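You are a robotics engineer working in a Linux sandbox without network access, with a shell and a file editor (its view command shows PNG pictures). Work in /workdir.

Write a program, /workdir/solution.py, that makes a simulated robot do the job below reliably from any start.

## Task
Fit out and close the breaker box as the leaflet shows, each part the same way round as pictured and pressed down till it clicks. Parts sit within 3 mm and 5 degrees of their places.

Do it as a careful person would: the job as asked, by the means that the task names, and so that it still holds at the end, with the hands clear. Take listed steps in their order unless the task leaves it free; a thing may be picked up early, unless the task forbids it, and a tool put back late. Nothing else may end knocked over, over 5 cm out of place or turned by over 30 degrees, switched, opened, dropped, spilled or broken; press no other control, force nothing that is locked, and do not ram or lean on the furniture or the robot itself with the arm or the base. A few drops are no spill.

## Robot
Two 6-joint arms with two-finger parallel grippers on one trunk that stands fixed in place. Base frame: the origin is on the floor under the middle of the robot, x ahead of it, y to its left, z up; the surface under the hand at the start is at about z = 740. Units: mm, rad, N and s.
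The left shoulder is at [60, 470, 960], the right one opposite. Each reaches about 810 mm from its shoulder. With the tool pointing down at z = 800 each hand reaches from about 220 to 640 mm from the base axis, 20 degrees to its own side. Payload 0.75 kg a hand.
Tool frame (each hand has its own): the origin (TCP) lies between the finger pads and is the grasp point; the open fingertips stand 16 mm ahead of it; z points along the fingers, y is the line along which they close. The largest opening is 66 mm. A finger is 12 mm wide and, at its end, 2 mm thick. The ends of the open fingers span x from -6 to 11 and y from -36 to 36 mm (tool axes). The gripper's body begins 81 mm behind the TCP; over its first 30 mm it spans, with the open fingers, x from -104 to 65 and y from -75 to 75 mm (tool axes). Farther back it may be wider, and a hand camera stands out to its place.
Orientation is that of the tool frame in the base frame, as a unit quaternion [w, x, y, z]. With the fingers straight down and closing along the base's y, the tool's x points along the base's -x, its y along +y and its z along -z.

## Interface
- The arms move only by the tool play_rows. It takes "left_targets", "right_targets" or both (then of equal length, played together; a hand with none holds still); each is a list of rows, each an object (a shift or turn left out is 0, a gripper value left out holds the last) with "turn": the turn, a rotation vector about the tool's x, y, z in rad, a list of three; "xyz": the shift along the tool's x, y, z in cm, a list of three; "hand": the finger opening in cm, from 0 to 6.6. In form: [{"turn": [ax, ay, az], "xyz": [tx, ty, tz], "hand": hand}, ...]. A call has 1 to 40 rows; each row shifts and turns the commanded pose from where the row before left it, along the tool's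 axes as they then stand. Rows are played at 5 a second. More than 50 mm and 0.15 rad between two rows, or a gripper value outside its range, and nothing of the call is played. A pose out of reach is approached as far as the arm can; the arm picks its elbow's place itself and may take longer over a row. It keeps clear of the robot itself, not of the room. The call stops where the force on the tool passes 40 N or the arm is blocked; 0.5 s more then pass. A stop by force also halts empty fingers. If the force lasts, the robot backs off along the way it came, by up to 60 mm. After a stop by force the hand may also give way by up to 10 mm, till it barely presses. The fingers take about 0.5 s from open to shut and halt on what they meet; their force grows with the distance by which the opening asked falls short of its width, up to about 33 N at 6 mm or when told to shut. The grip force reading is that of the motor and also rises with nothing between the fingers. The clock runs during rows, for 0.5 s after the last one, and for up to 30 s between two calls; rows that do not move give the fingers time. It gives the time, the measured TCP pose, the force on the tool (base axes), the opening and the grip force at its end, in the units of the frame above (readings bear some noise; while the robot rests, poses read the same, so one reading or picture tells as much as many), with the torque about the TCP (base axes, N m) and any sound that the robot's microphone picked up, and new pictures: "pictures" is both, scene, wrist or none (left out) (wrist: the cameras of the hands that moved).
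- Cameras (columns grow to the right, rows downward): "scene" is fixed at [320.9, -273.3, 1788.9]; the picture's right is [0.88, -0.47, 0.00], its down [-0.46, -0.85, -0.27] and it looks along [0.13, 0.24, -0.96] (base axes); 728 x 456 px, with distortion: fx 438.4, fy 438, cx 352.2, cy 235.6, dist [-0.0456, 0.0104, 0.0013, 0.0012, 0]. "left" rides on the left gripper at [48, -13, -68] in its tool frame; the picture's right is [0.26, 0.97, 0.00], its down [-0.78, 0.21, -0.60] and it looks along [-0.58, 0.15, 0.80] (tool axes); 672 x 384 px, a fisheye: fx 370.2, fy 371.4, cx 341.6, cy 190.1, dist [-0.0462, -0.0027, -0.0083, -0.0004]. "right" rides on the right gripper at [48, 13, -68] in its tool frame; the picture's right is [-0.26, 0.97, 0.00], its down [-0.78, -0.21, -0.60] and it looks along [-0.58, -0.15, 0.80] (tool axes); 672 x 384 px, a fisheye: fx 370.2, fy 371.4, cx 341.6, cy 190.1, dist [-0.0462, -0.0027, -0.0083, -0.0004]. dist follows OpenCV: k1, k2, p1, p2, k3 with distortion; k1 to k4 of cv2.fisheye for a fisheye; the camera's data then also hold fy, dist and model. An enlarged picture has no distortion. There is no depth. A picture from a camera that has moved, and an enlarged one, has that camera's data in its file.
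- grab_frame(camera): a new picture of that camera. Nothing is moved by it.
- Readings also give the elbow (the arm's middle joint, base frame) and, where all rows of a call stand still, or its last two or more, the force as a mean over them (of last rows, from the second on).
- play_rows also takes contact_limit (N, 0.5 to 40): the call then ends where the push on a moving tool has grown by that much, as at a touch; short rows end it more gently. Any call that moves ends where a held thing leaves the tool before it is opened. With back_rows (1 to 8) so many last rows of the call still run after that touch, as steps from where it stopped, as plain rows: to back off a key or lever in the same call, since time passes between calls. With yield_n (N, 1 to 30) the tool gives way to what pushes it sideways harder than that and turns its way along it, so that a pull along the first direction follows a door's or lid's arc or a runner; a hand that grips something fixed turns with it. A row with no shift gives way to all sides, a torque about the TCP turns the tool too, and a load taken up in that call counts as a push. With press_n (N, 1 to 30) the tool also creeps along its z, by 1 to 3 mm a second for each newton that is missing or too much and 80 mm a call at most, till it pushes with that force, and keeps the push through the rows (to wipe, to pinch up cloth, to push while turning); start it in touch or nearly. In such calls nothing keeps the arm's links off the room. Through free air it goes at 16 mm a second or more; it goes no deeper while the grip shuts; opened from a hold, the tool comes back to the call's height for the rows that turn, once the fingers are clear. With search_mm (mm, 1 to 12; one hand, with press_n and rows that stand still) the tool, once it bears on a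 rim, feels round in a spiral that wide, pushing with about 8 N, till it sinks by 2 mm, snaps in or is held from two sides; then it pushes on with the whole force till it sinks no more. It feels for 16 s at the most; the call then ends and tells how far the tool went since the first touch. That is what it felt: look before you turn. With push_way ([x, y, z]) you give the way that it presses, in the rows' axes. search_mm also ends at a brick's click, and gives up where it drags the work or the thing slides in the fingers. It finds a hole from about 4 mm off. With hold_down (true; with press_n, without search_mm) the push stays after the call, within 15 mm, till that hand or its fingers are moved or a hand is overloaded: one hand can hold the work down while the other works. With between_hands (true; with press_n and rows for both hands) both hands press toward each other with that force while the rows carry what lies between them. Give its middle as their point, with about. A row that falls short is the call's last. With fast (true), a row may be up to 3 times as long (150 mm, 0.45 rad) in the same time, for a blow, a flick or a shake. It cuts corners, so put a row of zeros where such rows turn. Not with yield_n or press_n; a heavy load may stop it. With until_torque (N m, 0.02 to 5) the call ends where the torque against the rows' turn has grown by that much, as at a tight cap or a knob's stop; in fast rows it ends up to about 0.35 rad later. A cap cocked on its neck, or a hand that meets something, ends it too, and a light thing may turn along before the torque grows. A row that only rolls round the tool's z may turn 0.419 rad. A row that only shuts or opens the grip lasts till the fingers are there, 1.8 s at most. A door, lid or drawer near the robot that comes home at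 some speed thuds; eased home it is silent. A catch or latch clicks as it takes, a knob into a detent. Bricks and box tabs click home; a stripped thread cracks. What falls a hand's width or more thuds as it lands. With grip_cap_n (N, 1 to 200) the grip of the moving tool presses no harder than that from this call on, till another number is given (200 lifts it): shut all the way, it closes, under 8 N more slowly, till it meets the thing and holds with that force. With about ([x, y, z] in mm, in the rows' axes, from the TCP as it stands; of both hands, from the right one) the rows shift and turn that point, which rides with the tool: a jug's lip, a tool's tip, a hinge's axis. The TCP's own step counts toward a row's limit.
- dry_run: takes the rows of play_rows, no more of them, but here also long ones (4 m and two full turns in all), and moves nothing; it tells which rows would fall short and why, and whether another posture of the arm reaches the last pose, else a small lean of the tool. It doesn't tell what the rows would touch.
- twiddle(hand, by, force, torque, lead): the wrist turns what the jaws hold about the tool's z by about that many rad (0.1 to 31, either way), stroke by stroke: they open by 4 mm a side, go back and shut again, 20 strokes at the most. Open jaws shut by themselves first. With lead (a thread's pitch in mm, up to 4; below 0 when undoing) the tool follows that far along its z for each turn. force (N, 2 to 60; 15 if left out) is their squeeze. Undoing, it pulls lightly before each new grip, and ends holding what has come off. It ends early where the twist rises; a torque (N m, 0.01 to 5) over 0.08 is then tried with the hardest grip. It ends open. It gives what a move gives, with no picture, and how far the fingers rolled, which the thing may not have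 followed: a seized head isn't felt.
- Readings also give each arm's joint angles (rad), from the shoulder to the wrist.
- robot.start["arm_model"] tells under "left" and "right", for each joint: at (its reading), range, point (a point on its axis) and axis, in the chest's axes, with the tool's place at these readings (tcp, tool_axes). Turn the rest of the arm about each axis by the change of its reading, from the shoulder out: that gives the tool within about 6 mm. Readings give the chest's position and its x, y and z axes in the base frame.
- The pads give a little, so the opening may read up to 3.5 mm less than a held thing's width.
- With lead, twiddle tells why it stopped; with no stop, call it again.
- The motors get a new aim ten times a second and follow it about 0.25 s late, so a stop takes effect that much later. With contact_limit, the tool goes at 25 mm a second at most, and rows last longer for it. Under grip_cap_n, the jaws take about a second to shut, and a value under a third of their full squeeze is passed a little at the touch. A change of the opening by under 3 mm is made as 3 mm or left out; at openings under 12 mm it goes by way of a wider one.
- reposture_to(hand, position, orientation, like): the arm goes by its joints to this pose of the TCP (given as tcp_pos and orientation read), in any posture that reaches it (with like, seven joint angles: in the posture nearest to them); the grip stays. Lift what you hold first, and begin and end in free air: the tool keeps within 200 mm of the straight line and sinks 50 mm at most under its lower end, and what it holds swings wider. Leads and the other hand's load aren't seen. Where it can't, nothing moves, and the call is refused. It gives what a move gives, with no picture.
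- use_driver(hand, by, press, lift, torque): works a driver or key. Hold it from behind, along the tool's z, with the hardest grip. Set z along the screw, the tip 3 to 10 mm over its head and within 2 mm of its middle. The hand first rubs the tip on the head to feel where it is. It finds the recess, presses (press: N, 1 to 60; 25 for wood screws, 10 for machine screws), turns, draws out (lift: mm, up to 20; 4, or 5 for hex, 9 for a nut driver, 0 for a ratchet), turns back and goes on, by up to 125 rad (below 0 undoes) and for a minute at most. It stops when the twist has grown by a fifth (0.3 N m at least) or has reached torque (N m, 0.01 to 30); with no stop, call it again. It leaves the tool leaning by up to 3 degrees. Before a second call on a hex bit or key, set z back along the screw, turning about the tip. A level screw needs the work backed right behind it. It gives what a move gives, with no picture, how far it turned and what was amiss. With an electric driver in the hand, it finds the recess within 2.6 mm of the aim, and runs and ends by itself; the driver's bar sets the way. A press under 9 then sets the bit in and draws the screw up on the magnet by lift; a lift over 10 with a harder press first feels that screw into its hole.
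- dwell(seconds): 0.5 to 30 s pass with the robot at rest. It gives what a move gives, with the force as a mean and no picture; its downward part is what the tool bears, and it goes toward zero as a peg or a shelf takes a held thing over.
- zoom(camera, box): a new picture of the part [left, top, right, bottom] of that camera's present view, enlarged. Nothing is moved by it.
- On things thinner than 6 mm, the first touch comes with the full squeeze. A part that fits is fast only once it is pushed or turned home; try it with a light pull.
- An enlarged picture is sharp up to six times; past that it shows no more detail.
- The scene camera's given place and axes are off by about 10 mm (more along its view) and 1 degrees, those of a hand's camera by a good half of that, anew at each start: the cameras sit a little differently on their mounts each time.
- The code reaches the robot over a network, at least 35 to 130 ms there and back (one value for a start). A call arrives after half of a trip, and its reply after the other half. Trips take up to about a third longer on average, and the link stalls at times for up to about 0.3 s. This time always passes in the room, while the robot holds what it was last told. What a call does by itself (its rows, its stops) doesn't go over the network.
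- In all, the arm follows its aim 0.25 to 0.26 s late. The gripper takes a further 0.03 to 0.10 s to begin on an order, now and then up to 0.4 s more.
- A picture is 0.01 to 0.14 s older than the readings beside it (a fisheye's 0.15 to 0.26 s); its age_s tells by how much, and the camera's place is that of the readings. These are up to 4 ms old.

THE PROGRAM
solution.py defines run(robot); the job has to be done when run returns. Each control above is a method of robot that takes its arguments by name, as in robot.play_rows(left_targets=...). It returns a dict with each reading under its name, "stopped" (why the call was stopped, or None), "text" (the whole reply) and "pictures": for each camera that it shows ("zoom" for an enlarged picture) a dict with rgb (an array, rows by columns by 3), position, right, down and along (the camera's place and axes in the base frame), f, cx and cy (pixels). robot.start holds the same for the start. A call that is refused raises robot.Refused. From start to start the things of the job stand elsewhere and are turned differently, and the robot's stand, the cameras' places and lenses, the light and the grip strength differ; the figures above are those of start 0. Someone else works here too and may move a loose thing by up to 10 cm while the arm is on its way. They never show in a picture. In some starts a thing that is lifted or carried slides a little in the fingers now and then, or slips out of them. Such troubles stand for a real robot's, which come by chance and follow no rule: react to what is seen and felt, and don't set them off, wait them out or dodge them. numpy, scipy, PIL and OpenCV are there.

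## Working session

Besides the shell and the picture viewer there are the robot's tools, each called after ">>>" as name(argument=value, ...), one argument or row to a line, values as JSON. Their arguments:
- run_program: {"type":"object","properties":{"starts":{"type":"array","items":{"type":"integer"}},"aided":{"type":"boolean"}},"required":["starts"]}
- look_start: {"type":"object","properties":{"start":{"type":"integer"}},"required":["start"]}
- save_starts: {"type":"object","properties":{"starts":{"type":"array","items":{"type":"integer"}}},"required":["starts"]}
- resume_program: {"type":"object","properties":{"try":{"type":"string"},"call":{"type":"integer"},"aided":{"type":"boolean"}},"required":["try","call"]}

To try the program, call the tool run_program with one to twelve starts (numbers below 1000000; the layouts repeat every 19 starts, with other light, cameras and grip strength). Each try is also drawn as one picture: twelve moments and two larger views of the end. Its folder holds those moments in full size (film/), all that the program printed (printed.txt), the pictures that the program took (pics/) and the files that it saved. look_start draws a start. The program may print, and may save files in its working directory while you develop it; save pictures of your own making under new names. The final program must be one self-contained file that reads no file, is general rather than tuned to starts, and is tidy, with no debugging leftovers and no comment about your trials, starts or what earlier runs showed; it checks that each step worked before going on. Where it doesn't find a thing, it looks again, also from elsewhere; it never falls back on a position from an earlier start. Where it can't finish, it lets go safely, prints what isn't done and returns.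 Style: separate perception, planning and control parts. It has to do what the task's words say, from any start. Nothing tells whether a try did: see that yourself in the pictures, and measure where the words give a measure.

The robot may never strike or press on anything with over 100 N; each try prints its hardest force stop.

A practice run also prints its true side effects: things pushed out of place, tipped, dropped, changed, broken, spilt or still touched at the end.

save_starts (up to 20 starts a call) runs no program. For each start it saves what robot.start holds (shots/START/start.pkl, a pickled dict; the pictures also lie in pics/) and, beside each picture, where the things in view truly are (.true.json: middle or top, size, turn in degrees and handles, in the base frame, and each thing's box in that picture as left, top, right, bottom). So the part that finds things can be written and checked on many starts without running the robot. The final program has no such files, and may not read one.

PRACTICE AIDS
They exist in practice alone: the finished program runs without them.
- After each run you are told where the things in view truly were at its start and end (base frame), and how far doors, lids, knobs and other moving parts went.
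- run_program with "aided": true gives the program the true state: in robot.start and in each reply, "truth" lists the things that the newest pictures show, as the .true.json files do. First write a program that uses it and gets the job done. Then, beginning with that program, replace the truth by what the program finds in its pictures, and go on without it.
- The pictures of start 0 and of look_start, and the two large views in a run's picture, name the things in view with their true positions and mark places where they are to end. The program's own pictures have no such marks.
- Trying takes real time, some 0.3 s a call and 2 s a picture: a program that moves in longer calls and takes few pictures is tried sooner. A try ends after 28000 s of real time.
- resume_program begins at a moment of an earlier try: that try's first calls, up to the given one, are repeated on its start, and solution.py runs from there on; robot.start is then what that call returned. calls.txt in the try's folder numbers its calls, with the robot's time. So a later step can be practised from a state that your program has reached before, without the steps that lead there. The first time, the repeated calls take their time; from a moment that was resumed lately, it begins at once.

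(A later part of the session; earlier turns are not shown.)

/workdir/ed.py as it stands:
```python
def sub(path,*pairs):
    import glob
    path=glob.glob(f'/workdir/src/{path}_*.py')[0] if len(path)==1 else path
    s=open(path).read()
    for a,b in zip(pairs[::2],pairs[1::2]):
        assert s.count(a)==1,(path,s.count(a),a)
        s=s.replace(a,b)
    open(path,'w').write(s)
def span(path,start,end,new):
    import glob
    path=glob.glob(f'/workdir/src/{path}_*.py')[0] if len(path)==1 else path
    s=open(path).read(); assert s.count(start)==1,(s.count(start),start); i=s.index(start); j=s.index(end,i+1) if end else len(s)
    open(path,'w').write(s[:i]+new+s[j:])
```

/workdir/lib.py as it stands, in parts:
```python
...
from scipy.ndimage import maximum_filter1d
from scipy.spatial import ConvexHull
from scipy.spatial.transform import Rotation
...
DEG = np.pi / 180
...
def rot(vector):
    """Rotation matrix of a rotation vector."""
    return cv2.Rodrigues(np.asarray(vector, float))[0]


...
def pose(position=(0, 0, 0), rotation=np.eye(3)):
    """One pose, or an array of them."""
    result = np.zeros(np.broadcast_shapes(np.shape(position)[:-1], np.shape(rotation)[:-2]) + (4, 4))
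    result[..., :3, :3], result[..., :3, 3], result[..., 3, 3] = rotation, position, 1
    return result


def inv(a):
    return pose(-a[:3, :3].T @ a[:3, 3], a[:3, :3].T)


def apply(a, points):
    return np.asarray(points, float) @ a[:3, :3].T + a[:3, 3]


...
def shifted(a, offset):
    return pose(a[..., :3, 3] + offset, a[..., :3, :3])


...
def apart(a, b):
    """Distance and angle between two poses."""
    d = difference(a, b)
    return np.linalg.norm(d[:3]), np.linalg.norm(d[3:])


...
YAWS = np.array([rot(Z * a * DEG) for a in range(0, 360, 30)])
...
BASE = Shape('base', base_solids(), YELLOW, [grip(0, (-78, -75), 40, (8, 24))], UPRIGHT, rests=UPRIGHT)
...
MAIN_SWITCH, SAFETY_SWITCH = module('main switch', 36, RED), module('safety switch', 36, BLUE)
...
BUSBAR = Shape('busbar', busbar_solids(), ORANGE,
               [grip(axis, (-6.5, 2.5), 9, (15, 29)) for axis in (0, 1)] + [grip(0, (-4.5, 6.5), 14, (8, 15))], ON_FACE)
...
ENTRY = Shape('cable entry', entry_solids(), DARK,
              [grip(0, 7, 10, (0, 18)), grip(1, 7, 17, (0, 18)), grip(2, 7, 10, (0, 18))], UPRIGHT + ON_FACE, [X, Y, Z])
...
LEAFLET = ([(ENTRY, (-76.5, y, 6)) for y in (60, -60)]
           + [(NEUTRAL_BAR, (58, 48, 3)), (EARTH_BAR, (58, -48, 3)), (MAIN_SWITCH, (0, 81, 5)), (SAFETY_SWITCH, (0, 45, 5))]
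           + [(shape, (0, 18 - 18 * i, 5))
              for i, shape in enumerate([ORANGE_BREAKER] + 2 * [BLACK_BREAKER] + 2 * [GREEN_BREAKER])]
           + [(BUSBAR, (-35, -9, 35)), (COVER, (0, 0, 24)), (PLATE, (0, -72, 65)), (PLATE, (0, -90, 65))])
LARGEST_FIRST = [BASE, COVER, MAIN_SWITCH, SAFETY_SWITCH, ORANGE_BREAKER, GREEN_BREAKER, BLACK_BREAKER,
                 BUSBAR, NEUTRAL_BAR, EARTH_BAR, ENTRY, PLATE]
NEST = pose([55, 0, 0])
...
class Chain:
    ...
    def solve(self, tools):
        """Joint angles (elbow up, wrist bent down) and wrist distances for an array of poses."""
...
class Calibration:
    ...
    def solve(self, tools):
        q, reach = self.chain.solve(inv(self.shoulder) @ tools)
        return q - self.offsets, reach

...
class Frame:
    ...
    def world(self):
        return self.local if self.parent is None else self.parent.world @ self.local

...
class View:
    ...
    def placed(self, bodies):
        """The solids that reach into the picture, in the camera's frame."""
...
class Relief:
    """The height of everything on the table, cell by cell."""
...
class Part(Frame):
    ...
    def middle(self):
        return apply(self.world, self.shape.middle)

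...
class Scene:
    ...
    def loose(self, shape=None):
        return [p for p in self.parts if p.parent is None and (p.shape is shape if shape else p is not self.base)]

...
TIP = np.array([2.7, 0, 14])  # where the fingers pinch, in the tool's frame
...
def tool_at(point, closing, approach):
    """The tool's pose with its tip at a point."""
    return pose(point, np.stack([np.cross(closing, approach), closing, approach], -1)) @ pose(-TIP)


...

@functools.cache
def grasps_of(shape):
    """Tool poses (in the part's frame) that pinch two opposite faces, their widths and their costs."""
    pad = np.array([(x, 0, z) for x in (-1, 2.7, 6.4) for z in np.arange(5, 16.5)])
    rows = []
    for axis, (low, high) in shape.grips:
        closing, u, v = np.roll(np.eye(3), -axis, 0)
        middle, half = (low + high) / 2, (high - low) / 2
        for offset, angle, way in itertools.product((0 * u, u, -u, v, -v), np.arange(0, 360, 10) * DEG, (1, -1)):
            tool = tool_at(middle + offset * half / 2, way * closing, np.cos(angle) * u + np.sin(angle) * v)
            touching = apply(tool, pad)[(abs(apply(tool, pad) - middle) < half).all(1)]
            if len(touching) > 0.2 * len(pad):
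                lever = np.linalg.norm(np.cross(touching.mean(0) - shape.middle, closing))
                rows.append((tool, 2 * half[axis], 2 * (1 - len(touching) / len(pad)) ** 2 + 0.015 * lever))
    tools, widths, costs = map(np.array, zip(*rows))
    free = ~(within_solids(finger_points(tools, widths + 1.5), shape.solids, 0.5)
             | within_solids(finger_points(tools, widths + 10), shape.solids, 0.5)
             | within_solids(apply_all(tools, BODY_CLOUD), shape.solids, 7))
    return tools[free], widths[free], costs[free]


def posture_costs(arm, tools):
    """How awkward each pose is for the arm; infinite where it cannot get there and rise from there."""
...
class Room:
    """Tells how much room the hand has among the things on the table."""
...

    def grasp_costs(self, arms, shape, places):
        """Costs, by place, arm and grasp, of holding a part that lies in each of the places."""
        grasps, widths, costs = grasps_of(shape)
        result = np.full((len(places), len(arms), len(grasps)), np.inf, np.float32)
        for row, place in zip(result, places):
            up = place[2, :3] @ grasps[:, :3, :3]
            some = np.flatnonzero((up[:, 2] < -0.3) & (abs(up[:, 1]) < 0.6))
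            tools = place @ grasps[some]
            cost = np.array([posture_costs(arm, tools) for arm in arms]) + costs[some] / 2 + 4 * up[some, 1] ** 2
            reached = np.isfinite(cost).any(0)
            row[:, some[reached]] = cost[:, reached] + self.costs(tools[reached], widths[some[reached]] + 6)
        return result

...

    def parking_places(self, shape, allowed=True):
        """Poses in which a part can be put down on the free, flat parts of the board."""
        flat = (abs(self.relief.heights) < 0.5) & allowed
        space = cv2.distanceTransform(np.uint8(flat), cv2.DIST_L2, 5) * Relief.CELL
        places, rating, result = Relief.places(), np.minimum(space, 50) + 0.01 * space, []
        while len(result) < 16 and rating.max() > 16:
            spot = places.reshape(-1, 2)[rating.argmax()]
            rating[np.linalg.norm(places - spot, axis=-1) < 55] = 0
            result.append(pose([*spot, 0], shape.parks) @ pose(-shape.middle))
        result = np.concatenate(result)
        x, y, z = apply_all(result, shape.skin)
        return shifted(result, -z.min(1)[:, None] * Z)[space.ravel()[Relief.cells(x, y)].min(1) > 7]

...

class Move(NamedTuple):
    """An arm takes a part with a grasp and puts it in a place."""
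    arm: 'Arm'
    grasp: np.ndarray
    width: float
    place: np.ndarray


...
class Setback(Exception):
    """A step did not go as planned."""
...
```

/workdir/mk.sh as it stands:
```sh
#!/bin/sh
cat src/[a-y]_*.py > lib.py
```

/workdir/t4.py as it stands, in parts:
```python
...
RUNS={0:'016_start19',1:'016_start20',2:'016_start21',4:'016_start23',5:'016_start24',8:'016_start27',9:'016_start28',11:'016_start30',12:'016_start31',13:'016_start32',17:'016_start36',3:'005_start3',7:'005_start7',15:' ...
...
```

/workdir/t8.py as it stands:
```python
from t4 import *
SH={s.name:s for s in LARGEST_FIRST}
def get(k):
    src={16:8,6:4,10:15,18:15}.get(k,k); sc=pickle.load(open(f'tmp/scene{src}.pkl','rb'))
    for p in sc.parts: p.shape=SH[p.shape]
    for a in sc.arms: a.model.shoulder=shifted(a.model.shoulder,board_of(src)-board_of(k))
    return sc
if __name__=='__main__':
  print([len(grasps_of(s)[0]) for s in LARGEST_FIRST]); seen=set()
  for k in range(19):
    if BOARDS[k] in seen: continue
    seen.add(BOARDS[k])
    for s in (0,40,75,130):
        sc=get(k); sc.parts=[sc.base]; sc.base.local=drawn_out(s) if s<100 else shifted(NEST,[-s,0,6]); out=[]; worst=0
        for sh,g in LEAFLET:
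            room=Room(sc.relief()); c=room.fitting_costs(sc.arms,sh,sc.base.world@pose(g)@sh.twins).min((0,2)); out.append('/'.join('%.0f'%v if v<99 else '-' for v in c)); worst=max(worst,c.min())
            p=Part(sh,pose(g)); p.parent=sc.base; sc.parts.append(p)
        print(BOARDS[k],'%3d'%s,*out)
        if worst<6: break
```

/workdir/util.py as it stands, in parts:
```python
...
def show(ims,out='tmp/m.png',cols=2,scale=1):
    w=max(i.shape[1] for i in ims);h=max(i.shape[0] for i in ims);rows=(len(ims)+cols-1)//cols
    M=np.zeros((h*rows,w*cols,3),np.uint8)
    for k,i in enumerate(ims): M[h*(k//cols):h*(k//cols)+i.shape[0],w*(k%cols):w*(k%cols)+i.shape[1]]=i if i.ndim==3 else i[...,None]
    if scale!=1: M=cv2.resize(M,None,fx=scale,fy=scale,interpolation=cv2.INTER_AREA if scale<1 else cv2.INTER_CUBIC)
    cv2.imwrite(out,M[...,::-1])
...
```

```bash
cd /workdir && python3 - <<'E'
from ed import *
span('g',"    def grasp_costs(self, arms, shape, places):","    def parking_places",'''    def grasp_costs(self, arms, grasps, places):
        """Costs, by place, arm and grasp, of holding a part that lies in each of the places."""
        result = np.full((len(places), len(arms), len(grasps.tools)), np.inf, np.float32)
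        for row, place in zip(result, places):
            up = place[2, :3] @ grasps.tools[:, :3, :3]
            some = np.flatnonzero((up[:, 2] < -0.3) & (abs(up[:, 1]) < 0.6))
            tools = place @ grasps.tools[some]
            cost = np.array([posture_costs(arm, tools) for arm in arms]) + grasps.costs[some] / 2 + 4 * up[some, 1] ** 2
            reached = np.isfinite(cost).any(0)
            row[:, some[reached]] = cost[:, reached] + self.costs(tools[reached], grasps.widths[some[reached]] + 6)
        return result

    def fitting_costs(self, arms, grasps, places):
        """The same for pressing it home, which goes best from over its middle."""
        lever = np.linalg.norm(grasps.tools[:, :2] @ np.r_[TIP, 1], axis=1)
        return 1.5 * self.grasp_costs(arms, grasps, places) + 0.06 * lever + 0.003 * lever ** 2

''')
sub('g',"@functools.cache\ndef grasps_of(shape):\n    \"\"\"Tool poses (in the part's frame) that pinch two opposite faces, their widths and their costs.\"\"\"\n",
'''class Grasps(NamedTuple):
    """Tool poses in a part's frame, and the width and the cost of each."""
    tools: np.ndarray
    widths: np.ndarray
    costs: np.ndarray


@functools.cache
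def grasps_of(shape):
    """The grasps that pinch two opposite faces."""
''',"return tools[free], widths[free], costs[free]","return Grasps(tools[free], widths[free], costs[free])")
span('g',"class Move(NamedTuple):",None,'''class Hold(NamedTuple):
    """An arm's grasp on a part."""
    arm: 'Arm'
    grasp: np.ndarray
    width: float
    cost: float


def cheapest_hold(arms, grasps, costs):
    arm, grasp = np.unravel_index(costs.argmin(), costs.shape)
    return Hold(arms[arm], grasps.tools[grasp], grasps.widths[grasp], costs.min())


class Transfer:
    """The cheapest ways to bring a part to one of some goals.

    Where no single hold does it well, the part is put down on the way, to be taken by another
    grasp or by the other hand.
    """

    DETOUR = 3

    def __init__(self, room, arms, shape, goals, pressed):
        self.room, self.arms, self.shape, self.goals = room, arms, shape, goals
        self.grasps, self.goal_costs = grasps_of(shape), room.fitting_costs if pressed else room.grasp_costs
        self.direct = self.goal_costs(arms, self.grasps, goals).min(0)

    @functools.cached_property
    def detours(self):
        """The places on the way, the cost of going on from each, and that of going on from each hold."""
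        places = self.room.parking_places(self.shape)
        if self.shape is BUSBAR:
            places = np.concatenate([places, pose([-111, 0, 0], YAWS[::6]) @ pose(-X)])
        costs, holding = self.room.grasp_costs(self.arms, self.grasps, places), np.float32(self.direct)
        for _ in range(4):
            onward = (costs + holding).min((1, 2)) + self.DETOUR
            holding = np.minimum(holding, (costs + onward[:, None, None]).min(0, initial=np.inf))
        return places, onward, holding

    def take(self, placed, like=None):
        """The best hold on the part as it lies; one that resembles the given hold is preferred."""
        costs = self.room.grasp_costs(self.arms, self.grasps, placed[None])[0]
        if like:
            costs[self.arms.index(like.arm)] -= 1.5 * np.exp(-((self.grasps.tools - like.grasp)[:, :3, :3] ** 2).sum((1, 2)))
        hold = cheapest_hold(self.arms, self.grasps, costs + self.direct)
        if hold.cost > costs.min() + self.direct.min() + self.DETOUR:
            hold = cheapest_hold(self.arms, self.grasps, costs + self.detours[2])
        return hold

    def put(self, hold):
        """Where the part goes next from a hold, and whether that is a goal."""
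        grasps = Grasps(hold.grasp[None], np.array([hold.width]), np.zeros(1))
        direct = self.goal_costs([hold.arm], grasps, self.goals).ravel()
        if direct.min() > self.direct.min() + self.DETOUR:
            places, onward, _ = self.detours
            costs = self.room.grasp_costs([hold.arm], grasps, places).ravel() + np.minimum(onward, 1000)
            if costs.min(initial=np.inf) < direct.min():
                return places[costs.argmin()], False
        if np.isinf(direct.min()):
            raise Setback(f'there is no place for the {self.shape.name}')
        return self.goals[direct.argmin()], True


def drawn_out(distance):
    """The base's pose when it is drawn toward the robot: its front rides on the nest's rim."""
    rear = pose(78 * X)
    return shifted(NEST, -distance * X) @ rear @ pose(rotation=rot(Y * 4 * (distance > 0) / (157 - distance))) @ inv(rear)


STATIONS = [drawn_out(distance) for distance in (0, 40, 75)]


def plan_stations(scene):
    """For each line of the leaflet, where the base is to stand so that an arm reaches that place well."""
    costs = np.zeros((len(LEAFLET), len(STATIONS)))
    for column, station in enumerate(STATIONS):
        relief = Relief([Part(BASE, station)], scene.fixtures)
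        for row, (shape, place) in enumerate(LEAFLET):
            goal = station @ pose(place)
            costs[row, column] = Room(relief).fitting_costs(scene.arms, grasps_of(shape), goal @ shape.twins).min()
            relief = Relief([Part(shape, goal)], relief.heights)
    costs = np.maximum(np.minimum(costs, 50) - 2, 0) ** 2 + 0.05 * np.arange(len(STATIONS))
    change = 6 * (1 - np.eye(len(STATIONS)))
    ways = [(cost, []) for cost in change[0]]
    for row in costs:
        ways = [min((total + change[old, new] + row[new], way + [new]) for old, (total, way) in enumerate(ways))
                for new in range(len(STATIONS))]
    return [STATIONS[i] for i in min((total + back, way) for back, (total, way) in zip(change[0], ways))[1]]
''')
E
./mk.sh; cat > t9.py <<'E'
from t8 import *
def desc(T): 
    return 'l%d'%round(np.arccos(-T[2,2])/DEG)
for k in [int(a) for a in sys.argv[1:]] or RUNS:
    sc=get(k); t=time.process_time(); S=plan_stations(sc); out=[]
    for st,(sh,g) in zip(S,LEAFLET):
        if st is not sc.base.local and apart(st,sc.base.local)[0]>5: out.append('[%d]'%round(55-st[0,3]))
        sc.base.local=st
        c=[(Transfer(Room(sc.relief(p)),sc.arms,sh,st@pose(g)@sh.twins,True),p) for p in sc.loose(sh)]
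        tr,p=min(c,key=lambda c:c[0].take(c[1].world).cost); s=sh.name[:3]+':'
        for i in range(5):
            h=tr.take(p.world)
            if not np.isfinite(h.cost): s+='FAIL'; break
            if i==0: s+='%.0f'%h.cost
            place,done=tr.put(h); s+=h.arm.name[0].upper()+('(%s>%s w%d)'%(desc(p.world@h.grasp),desc(place@h.grasp),round(h.width)) if len(sys.argv)>1 else ''); p.local=place
            if done: break
        out.append(s); p.parent=sc.base; p.local=pose(g)
    print(k,'%.0fs'%(time.process_time()-t),*out)
E
time python3 t9.py
```

```text
0 17s cab:1R cab:5RR [75] neu:10RL ear:1R mai:11LRR saf:13LLL ora:2L bla:3L bla:5L gre:4L gre:8LR bus:FAIL cov:16R bla:2R bla:2R
1 15s cab:5RL cab:9RRR [75] neu:8RL ear:6RR mai:1L saf:14LR ora:3L bla:4L bla:6L gre:7L gre:10LLR bus:1L cov:16R bla:5R bla:5R
2 10s cab:6RR cab:8RRR [75] neu:11RRR ear:1R mai:0L saf:10LLL ora:1L bla:2L bla:2L gre:2L gre:3L bus:1R cov:16R [0] bla:2R bla:2R
4 16s cab:1L cab:1R neu:4RL ear:5RL mai:4LL saf:8LLL ora:1L bla:1L bla:2L gre:2L gre:2L bus:1L cov:17R bla:5R bla:5R
5 16s cab:4RL cab:8RR [75] neu:7RL ear:8RR mai:1L saf:7LL ora:3L bla:3L bla:6L gre:6LR gre:8LR bus:1L cov:16R bla:5R bla:5R
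8 14s cab:5LL cab:FAIL [75] neu:5RL ear:7RL mai:11LLL saf:14LRLL ora:2L bla:2L bla:3L gre:3L gre:4L bus:1L cov:17R bla:6R bla:9RR
9 18s cab:9RRL cab:8RR [75] neu:15RLL ear:3R mai:14LLL saf:19LLLL ora:3L bla:3L bla:6L gre:6LR gre:9LLR bus:1L cov:16R bla:5R bla:5R
11 11s cab:9RL cab:6RR [75] neu:9RL ear:5R mai:1L saf:FAIL ora:3L bla:3L bla:6L gre:6LR gre:8LR bus:1L cov:16R bla:5R bla:5R
12 15s cab:8RL cab:8LR neu:FAIL [75] ear:2R mai:FAIL saf:25LLLLL ora:6LL bla:9LRR bla:6L gre:7LR gre:8LR bus:1R cov:16R bla:4R bla:4R
13 10s cab:2L cab:FAIL neu:5RL [75] ear:6R mai:10LLL saf:5LL ora:1L bla:1L bla:1L gre:1L gre:2L bus:14RLL cov:16R bla:5R bla:5R
17 14s cab:4RL cab:10RRL [75] neu:10RRL ear:7RL mai:11LLL saf:14LRLL ora:2L bla:2L bla:3L gre:3L gre:4L bus:1L cov:17R bla:6R bla:10RR
3 13s cab:1R cab:5RR [75] neu:14RRL ear:1R mai:10LLL saf:8LR ora:2L bla:3L bla:5L gre:4L gre:6LR bus:1R cov:16R bla:2R bla:2R
7 14s cab:2R cab:2R neu:4R ear:1R mai:2L saf:6LR ora:4L bla:2R bla:4LR gre:1R gre:4LR bus:1R cov:16R bla:3R bla:5R
15 9s cab:3RL cab:8RRR [75] neu:6RL ear:4R mai:9LR saf:1L ora:1L bla:2L bla:2L gre:2L gre:3L bus:1L cov:16R bla:4R bla:3R
14 8s cab:1R cab:6RR [75] neu:4R ear:5R mai:7LL saf:5LL ora:1L bla:2L bla:2L gre:2L gre:3L bus:1R cov:16R [0] bla:2R bla:2R
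real	1m46.451s
user	3m23.951s
sys	0m1.084s
```

```bash
cd /workdir && python3 - <<'E'
from ed import *
span('g',"        for offset, angle, way in itertools.product((0 * u","            touching =",'''        for a, b, angle, way in itertools.product((0, -1, 1), (0, -1, 1), np.arange(0, 360, 10) * DEG, (1, -1)):
            offset, approach = a * u + b * v, np.cos(angle) * u + np.sin(angle) * v
            if offset @ approach > 0.6:
                continue
            tool = tool_at(middle + offset * np.maximum(half / 2, half - 8), way * closing, approach)
''')
sub('g',"""        lever = np.linalg.norm(grasps.tools[:, :2] @ np.r_[TIP, 1], axis=1)
        return 1.5 * self.grasp_costs(arms, grasps, places) + 0.06 * lever + 0.003 * lever ** 2
""","""        tips = grasps.tools[:, :3] @ np.r_[TIP, 1]
        lever = abs(np.cross(tips, grasps.tools[:, :3, 1])[:, 2])
        return 1.5 * self.grasp_costs(arms, grasps, places) + 0.06 * lever + 0.003 * lever ** 2
""")
E
./mk.sh; cat > tmp/d1.py <<'E'
import sys; sys.path.insert(0,'.')
from t8 import *
print([len(grasps_of(s)[0]) for s in LARGEST_FIRST])
ims=[]
for k,sh in ((8,ENTRY),(13,ENTRY),(11,SAFETY_SWITCH),(12,MAIN_SWITCH),(12,SAFETY_SWITCH)):
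    sc=get(k)
    for p in sc.loose(sh):
        room=Room(sc.relief(p)); G=grasps_of(sh); T=p.world@G.tools
        pc=np.array([posture_costs(a,T) for a in sc.arms]); c=room.grasp_costs(sc.arms,G,p.world[None])[0]
        print(k,sh.name,p.middle,p.world[2,:3],'posture ok',np.isfinite(pc).sum(1),'room ok',np.isfinite(room.costs(T,G.widths+6)).sum(),'both',np.isfinite(c).sum(1),c.min(1))
for k in RUNS:
    H=get(k).relief().heights; ims.append(cv2.applyColorMap(np.uint8(np.clip((H+8)*2.2,0,255)),cv2.COLORMAP_TURBO)[::-1,::-1,::-1])
show(ims,cols=4,scale=0.4)
E
python3 tmp/d1.py
```

```text
[141, 264, 1656, 1656, 1704, 1704, 1704, 435, 1856, 1856, 1392, 1392]
8 cable entry [-147.25 -156.41    6.92] [-1.   -0.01  0.03] posture ok [ 69 279] room ok 228 both [ 35 194] [0.52 0.08]
8 cable entry [-176.17  -96.82    2.31] [ 0.86  0.02 -0.51] posture ok [121 183] room ok 145 both [44 97] [1.68 0.25]
13 cable entry [-180.23 -325.27   -1.  ] [ 1.   -0.03 -0.  ] posture ok [  0 254] room ok 167 both [  0 137] [ inf 0.11]
13 cable entry [-122.44 -185.12    8.96] [-0.02  0.02  1.  ] posture ok [ 66 309] room ok 205 both [ 27 198] [0.39 0.05]
11 safety switch [161.45 342.89  17.6 ] [-0.01 -1.   -0.  ] posture ok [3 0] room ok 69 both [2 0] [1.91  inf]
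12 main switch [159.01 317.43  17.57] [ 0.08 -0.98  0.16] posture ok [59  0] room ok 72 both [0 0] [inf inf]
12 safety switch [161.36 227.81  17.82] [ 0.14 -0.99  0.07] posture ok [22  0] room ok 93 both [0 0] [inf inf]
```

View /workdir/tmp/m.png

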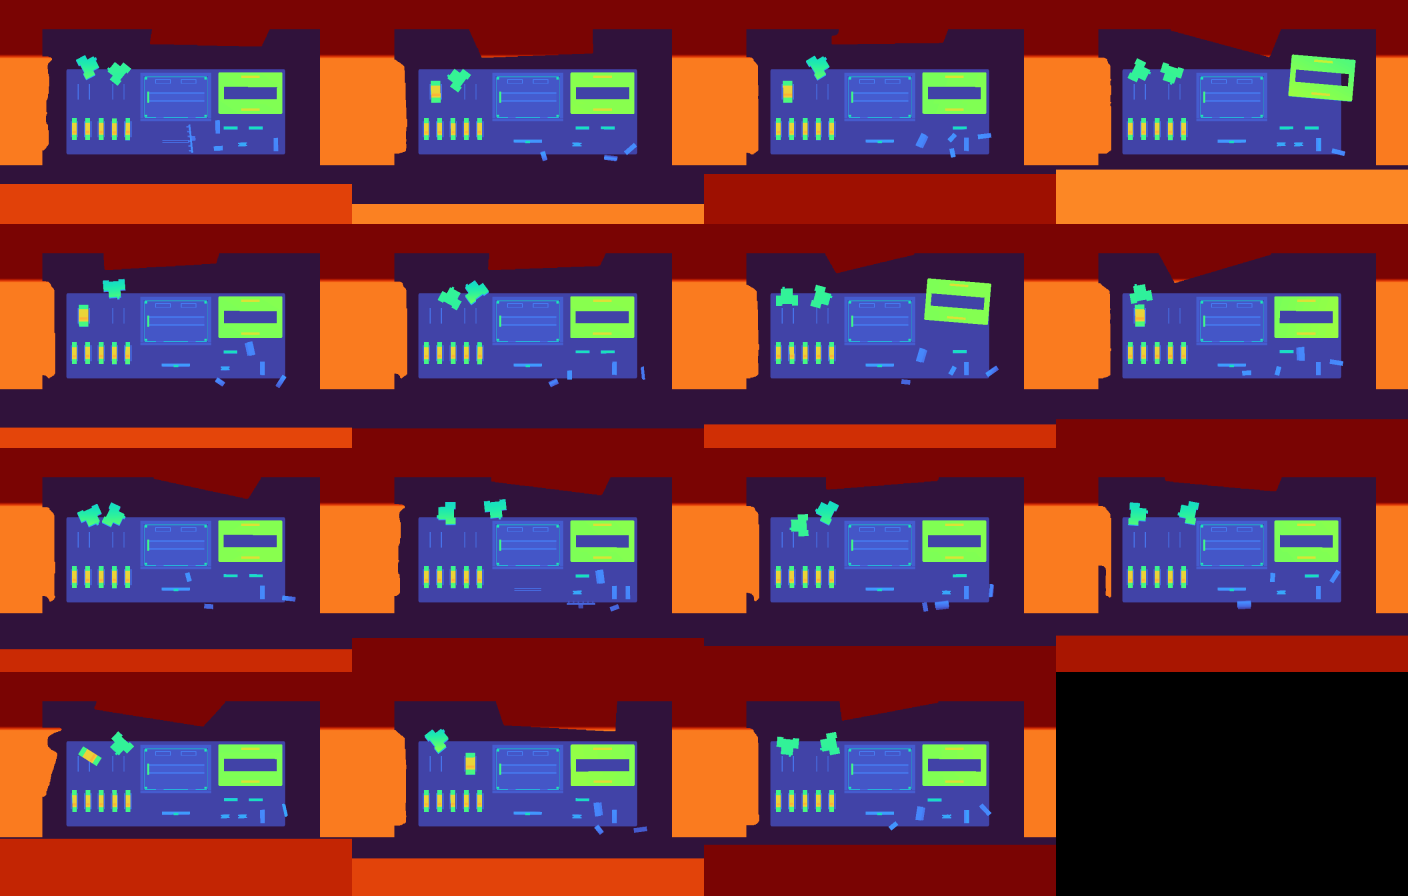

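```bash
cd /workdir && cat > tmp/d1.py <<'E'
import sys; sys.path.insert(0,'.')
from t8 import *
for k,sh in ((12,MAIN_SWITCH),(12,SAFETY_SWITCH),(11,SAFETY_SWITCH)):
    sc=get(k); a=sc.arms[0]
    for p in sc.loose(sh):
        room=Room(sc.relief(p)); G=grasps_of(sh); T=p.world@G.tools
        d=p.middle-a.model.shoulder[:3,3]; print(sh.name,'nose bearing',np.arctan2(p.world[1,2],p.world[0,2])/DEG,'radial',np.arctan2(d[1],d[0])/DEG,np.linalg.norm(d[:2]))
        ok=np.flatnonzero(np.isfinite(room.costs(T,G.widths+6))); q,r=a.model.solve(T[ok])
        for i in np.argsort(r)[:6]: print('  ',round(r[i]),q[i],G.widths[ok[i]],round(np.arccos(-T[ok[i],2,2])/DEG),apply(G.tools[ok[i]],TIP))
for k in (8,13):
    sc=get(k); tr=Transfer(Room(sc.relief(sc.loose(ENTRY)[0])),sc.arms,ENTRY,NEST@pose(LEAFLET[1][1])@ENTRY.twins,True); print(tr.direct.min(1),[tr.take(p.world).cost for p in sc.loose(ENTRY)])
E
python3 tmp/d1.py
```

```text
main switch nose bearing -155.4233970851496 radial -15.944864901008968 664.5769520768694
   613 [ 0.39  1.35  0.2  -0.32  1.4  -2.33] 45.0 21 [ 0.  -9.9 44.5]
   617 [ 0.38  1.35  0.2  -0.31  1.4   0.81] 45.0 21 [ 0.  -9.9 44.5]
   635 [ 0.36  1.33  0.2  -0.19  1.53 -2.38] 45.0 12 [ 0.  -9.9 51. ]
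   639 [ 0.35  1.33  0.2  -0.19  1.53  0.76] 45.0 12 [ 0.  -9.9 51. ]
   640 [ 0.35  1.33  0.2  -0.19  1.53 -2.38] 45.0 12 [ 0.  -9.9 44.5]
   643 [ 0.34  1.33  0.2  -0.19  1.53  0.75] 45.0 12 [ 0.  -9.9 44.5]
safety switch nose bearing -115.4347730343011 radial -22.99623878604977 696.7235704292017
   622 [ 0.34  1.33  0.2   0.09  1.41 -0.1 ] 38.0 13 [37.  -9.9 19. ]
   654 [0.35 1.32 0.2  0.07 1.59 3.05] 38.0 5 [37.  -9.9 19. ]
   659 [ 0.35  1.32  0.2   0.07  1.59 -0.09] 38.0 5 [37.  -9.9 19. ]
   689 [0.36 1.35 0.2  0.09 1.39 3.05] 38.0 13 [-37.   -9.9  19. ]
   691 [0.35 1.33 0.2  0.06 1.76 3.05] 38.0 9 [37.  -9.9 19. ]
   695 [ 0.36  1.35  0.2   0.09  1.39 -0.09] 38.0 13 [-37.   -9.9  19. ]
safety switch nose bearing 10.364769899727955 radial -9.48013860528724 650.3282267090481
   570 [ 0.22  1.03  0.89 -0.29  0.76 -2.58] 45.0 30 [ 0.  -9.9 57.5]
   574 [ 0.22  1.05  0.85 -0.28  0.78  0.55] 45.0 30 [ 0.  -9.9 57.5]
   600 [ 0.2   1.21  0.48 -0.15  1.14  0.42] 45.0 20 [ 0.  -9.9 51. ]
   601 [ 0.2   1.23  0.44 -0.14  1.15 -2.73] 45.0 20 [ 0.  -9.9 57.5]
   606 [0.   1.34 0.25 0.34 1.49 1.74] 38.0 20 [-37.   0.  19.]
   606 [0.   1.33 0.22 0.34 1.52 1.75] 38.0 20 [-37.   -9.9  19. ]
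[1.48 5.34] [6.7363753, inf]
[0.43 1.06] [11.1618, 2.784971535205841]
```

```bash
cd /workdir && python3 - <<'E'
from ed import *
sub('g',"""            holding = np.minimum(holding, (costs + onward[:, None, None]).min(0, initial=np.inf))
        return places, onward, holding
""","""            holding = np.minimum(holding, (costs + onward[:, None, None]).min(0, initial=np.inf))[:, alike].min(1)
        return (places @ self.shape.twins[:, None]).reshape(-1, 4, 4), np.tile(onward, len(alike)), holding
""","""        for _ in range(4):
            onward""","""        tools = self.grasps.tools
        alike = KDTree(tools.reshape(-1, 16)).query((self.shape.twins[:, None] @ tools).reshape(-1, len(tools), 16))[1]
        for _ in range(4):
            onward""")
sub('a',"import ConvexHull","import ConvexHull, KDTree")
E
./mk.sh; python3 t9.py 0 1 2 4 5 8 9 11 13 17 3 7 15 14; python3 - <<'E'
from t8 import *
im=cv2.imread('tmp/det12.png')[...,::-1]; show([im[50:450,100:700]],cols=1,scale=1.5)
E
```

```text
0 19s cab:1R(l39>l40 w14) cab:5R(l50>l40 w34)R(l10>l10 w14) [75] neu:8R(l30>l30 w12)L(l40>l37 w52) ear:1R(l30>l27 w52) mai:11L(l42>l50 w38)R(l0>l0 w45)R(l30>l60 w45) saf:12L(l10>l10 w38)L(l40>l50 w45)L(l30>l30 w45) ora:2L(l40>l40 w45) bla:3L(l40>l40 w45) bla:5L(l40>l40 w45) gre:4L(l40>l40 w45) gre:8L(l48>l50 w18)R(l10>l10 w45) bus:FAIL cov:1R(l20>l20 w9) bla:2R(l9>l10 w50) bla:2R(l7>l10 w50)
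1 18s cab:5R(l31>l30 w34)L(l30>l30 w14) cab:6R(l46>l40 w34)R(l30>l30 w14) [75] neu:6R(l0>l0 w12)L(l40>l37 w52) ear:6R(l0>l0 w52)R(l50>l47 w52) mai:1L(l19>l17 w36) saf:12L(l40>l40 w38)R(l20>l70 w45) ora:3L(l40>l40 w45) bla:4L(l40>l40 w45) bla:6L(l40>l40 w45) gre:7L(l40>l40 w45) gre:10L(l11>l10 w18)L(l50>l50 w18)R(l50>l50 w45) bus:2L(l43>l37 w18) cov:1R(l40>l40 w9) bla:5R(l44>l40 w50) bla:5R(l14>l40 w50)
2 20s cab:6R(l41>l50 w34)R(l30>l30 w14) cab:8R(l11>l10 w18)R(l50>l40 w34)R(l0>l0 w14) neu:12R(l1>l0 w52)R(l50>l40 w52)L(l40>l40 w52) ear:1R(l30>l30 w52) mai:1L(l30>l30 w45) saf:7L(l13>l20 w38)R(l30>l60 w45) ora:3L(l40>l40 w45) bla:3L(l40>l40 w45) bla:4L(l11>l10 w18)R(l30>l30 w45) gre:2R(l50>l50 w45) gre:4L(l9>l10 w18)R(l20>l20 w45) bus:1R(l33>l30 w18) cov:1R(l20>l20 w9) bla:2R(l13>l10 w50) bla:2R(l13>l10 w50)
4 15s cab:1L(l30>l30 w14) cab:1R(l20>l20 w14) neu:4R(l0>l0 w12)L(l30>l30 w52) ear:5R(l1>l0 w52)L(l50>l50 w52) mai:4L(l40>l50 w45)L(l10>l10 w36) saf:8L(l20>l20 w45)L(l50>l40 w45)L(l20>l20 w45) ora:1L(l20>l20 w45) bla:1L(l30>l30 w45) bla:2L(l30>l30 w45) gre:2L(l30>l30 w45) gre:2L(l30>l30 w45) bus:1L(l12>l10 w18) cov:2R(l51>l50 w9) bla:5R(l38>l40 w50) bla:5R(l19>l40 w50)
5 17s cab:4R(l9>l10 w34)L(l30>l30 w14) cab:6R(l30>l50 w34)R(l30>l30 w14) [75] neu:6R(l1>l0 w12)L(l40>l37 w52) ear:8R(l1>l0 w30)R(l40>l47 w52) mai:1L(l28>l27 w36) saf:7L(l59>l20 w45)L(l40>l40 w45) ora:3L(l40>l40 w45) bla:3L(l40>l40 w45) bla:6L(l40>l40 w45) gre:6L(l47>l50 w18)R(l50>l50 w45) gre:8L(l50>l50 w45)R(l50>l50 w45) bus:2L(l42>l37 w18) cov:1R(l40>l40 w9) bla:5R(l37>l40 w50) bla:5R(l38>l40 w50)
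8 16s cab:5R(l51>l40 w34)L(l20>l20 w14) cab:7R(l9>l50 w34)L(l40>l40 w14) [75] neu:5R(l10>l10 w12)L(l30>l27 w52) ear:7R(l1>l0 w12)L(l50>l47 w52) mai:10L(l30>l30 w45)L(l40>l50 w45)L(l20>l17 w36) saf:14L(l45>l50 w38)R(l0>l0 w45)L(l60>l30 w45)L(l20>l20 w45) ora:2L(l30>l30 w45) bla:2L(l30>l30 w45) bla:2L(l40>l40 w45) gre:3L(l39>l40 w45) gre:4L(l40>l40 w45) bus:1L(l33>l27 w18) cov:2R(l60>l60 w9) bla:6R(l37>l40 w50) bla:9R(l1>l0 w12)R(l50>l40 w50)
9 21s cab:6R(l40>l50 w34)L(l20>l20 w14) cab:5R(l40>l50 w34)R(l40>l40 w14) [75] neu:11R(l2>l0 w30)L(l50>l37 w52) ear:3R(l48>l47 w52) mai:11L(l30>l30 w45)L(l40>l50 w45)L(l30>l27 w36) saf:17L(l20>l20 w38)L(l30>l60 w45)L(l30>l30 w45) ora:3L(l40>l40 w45) bla:3L(l40>l40 w45) bla:6L(l40>l40 w45) gre:6L(l49>l50 w18)R(l60>l60 w45) gre:9L(l1>l0 w18)L(l50>l50 w18)R(l50>l50 w45) bus:2L(l43>l37 w18) cov:1R(l40>l40 w9) bla:5R(l24>l40 w50) bla:5R(l37>l40 w50)
11 14s cab:6R(l48>l40 w34)L(l20>l20 w14) cab:6R(l41>l50 w34)R(l30>l30 w14) [75] neu:7R(l1>l0 w12)L(l40>l37 w52) ear:5R(l31>l57 w52) mai:1L(l28>l27 w36) saf:14L(l40>l40 w45)L(l40>l50 w45)L(l30>l30 w45) ora:3L(l40>l40 w45) bla:3L(l40>l40 w45) bla:6L(l40>l40 w45) gre:6L(l49>l50 w18)R(l50>l50 w45) gre:8L(l50>l50 w45)R(l50>l50 w45) bus:2L(l42>l37 w18) cov:1R(l39>l40 w9) bla:5R(l39>l40 w50) bla:5R(l42>l40 w50)
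13 12s cab:2L(l31>l30 w14) cab:8R(l2>l0 w34)R(l40>l50 w34)L(l30>l30 w14) neu:5R(l1>l0 w12)L(l30>l30 w52) [75] ear:6R(l29>l57 w52) mai:9L(l10>l20 w38)L(l40>l50 w45)L(l0>l3 w45) saf:5L(l43>l40 w45)L(l10>l10 w45) ora:1L(l20>l20 w45) bla:1L(l20>l20 w45) bla:2L(l20>l20 w45) gre:2L(l30>l30 w45) gre:2L(l30>l30 w45) bus:13R(l12>l10 w18)L(l50>l40 w18)L(l10>l7 w18) cov:1R(l40>l40 w9) bla:5R(l37>l40 w50) bla:5R(l44>l40 w50)
17 18s cab:4R(l20>l20 w34)L(l20>l20 w14) cab:10R(l10>l10 w18)R(l50>l40 w34)L(l40>l40 w14) [75] neu:9R(l31>l10 w52)L(l50>l37 w52) ear:7R(l9>l10 w12)L(l50>l47 w52) mai:10L(l11>l10 w38)L(l40>l50 w45)L(l20>l17 w36) saf:14L(l34>l40 w38)R(l0>l0 w45)L(l50>l40 w45)L(l20>l20 w45) ora:2L(l30>l30 w45) bla:2L(l30>l30 w45) bla:2L(l40>l40 w45) gre:3L(l40>l40 w45) gre:4L(l40>l40 w45) bus:1L(l32>l27 w18) cov:2R(l60>l60 w9) bla:6R(l36>l40 w50) bla:10R(l1>l20 w50)R(l50>l40 w50)
3 15s cab:1R(l39>l40 w14) cab:5R(l40>l50 w34)R(l10>l10 w14) [75] neu:12R(l4>l20 w52)R(l50>l40 w52)L(l40>l37 w52) ear:1R(l31>l27 w52) mai:10L(l21>l30 w38)L(l50>l40 w45)L(l30>l27 w36) saf:8L(l42>l50 w38)R(l30>l60 w45) ora:3L(l40>l40 w45) bla:3L(l40>l40 w45) bla:5L(l40>l40 w45) gre:4L(l40>l40 w45) gre:6L(l49>l50 w18)R(l20>l20 w45) bus:1R(l22>l17 w18) cov:1R(l20>l20 w9) bla:2R(l9>l10 w50) bla:2R(l6>l10 w50)
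7 19s cab:2R(l21>l20 w14) cab:2R(l1>l0 w14) neu:3R(l40>l40 w52) ear:1R(l20>l20 w52) mai:2L(l50>l50 w36) saf:7L(l31>l60 w45)R(l30>l30 w45) ora:4L(l50>l50 w45) bla:2R(l60>l60 w45) bla:4L(l0>l0 w18)R(l20>l20 w45) gre:1R(l50>l50 w45) gre:4L(l0>l0 w18)R(l10>l10 w45) bus:1R(l13>l10 w18) cov:1R(l10>l10 w9) bla:2R(l3>l0 w18) bla:5R(l48>l40 w50)
15 13s cab:3R(l2>l0 w34)L(l20>l20 w14) cab:5R(l41>l40 w34)R(l20>l20 w14) [75] neu:5R(l0>l0 w12)L(l40>l37 w52) ear:3R(l41>l47 w52) mai:9L(l31>l40 w38)R(l20>l70 w45) saf:1L(l20>l20 w45) ora:2L(l30>l30 w45) bla:2L(l30>l30 w45) bla:2L(l40>l40 w45) gre:2L(l40>l40 w45) gre:3L(l40>l40 w45) bus:1L(l32>l27 w18) cov:1R(l31>l30 w9) bla:4R(l11>l10 w50) bla:3R(l13>l10 w50)
14 19s cab:1R(l29>l30 w14) cab:6R(l40>l50 w34)R(l0>l0 w14) neu:7R(l1>l0 w12)L(l40>l40 w52) ear:2R(l51>l40 w52) mai:5L(l1>l0 w45)R(l30>l60 w45) saf:6L(l40>l40 w45)R(l30>l60 w45) ora:3L(l40>l40 w45) bla:4L(l40>l40 w45) bla:4L(l10>l10 w18)R(l30>l30 w45) gre:2R(l50>l50 w45) gre:4L(l8>l10 w18)R(l20>l20 w45) bus:1R(l22>l20 w18) cov:1R(l20>l20 w9) bla:2R(l16>l10 w50) bla:2R(l7>l10 w50)
```

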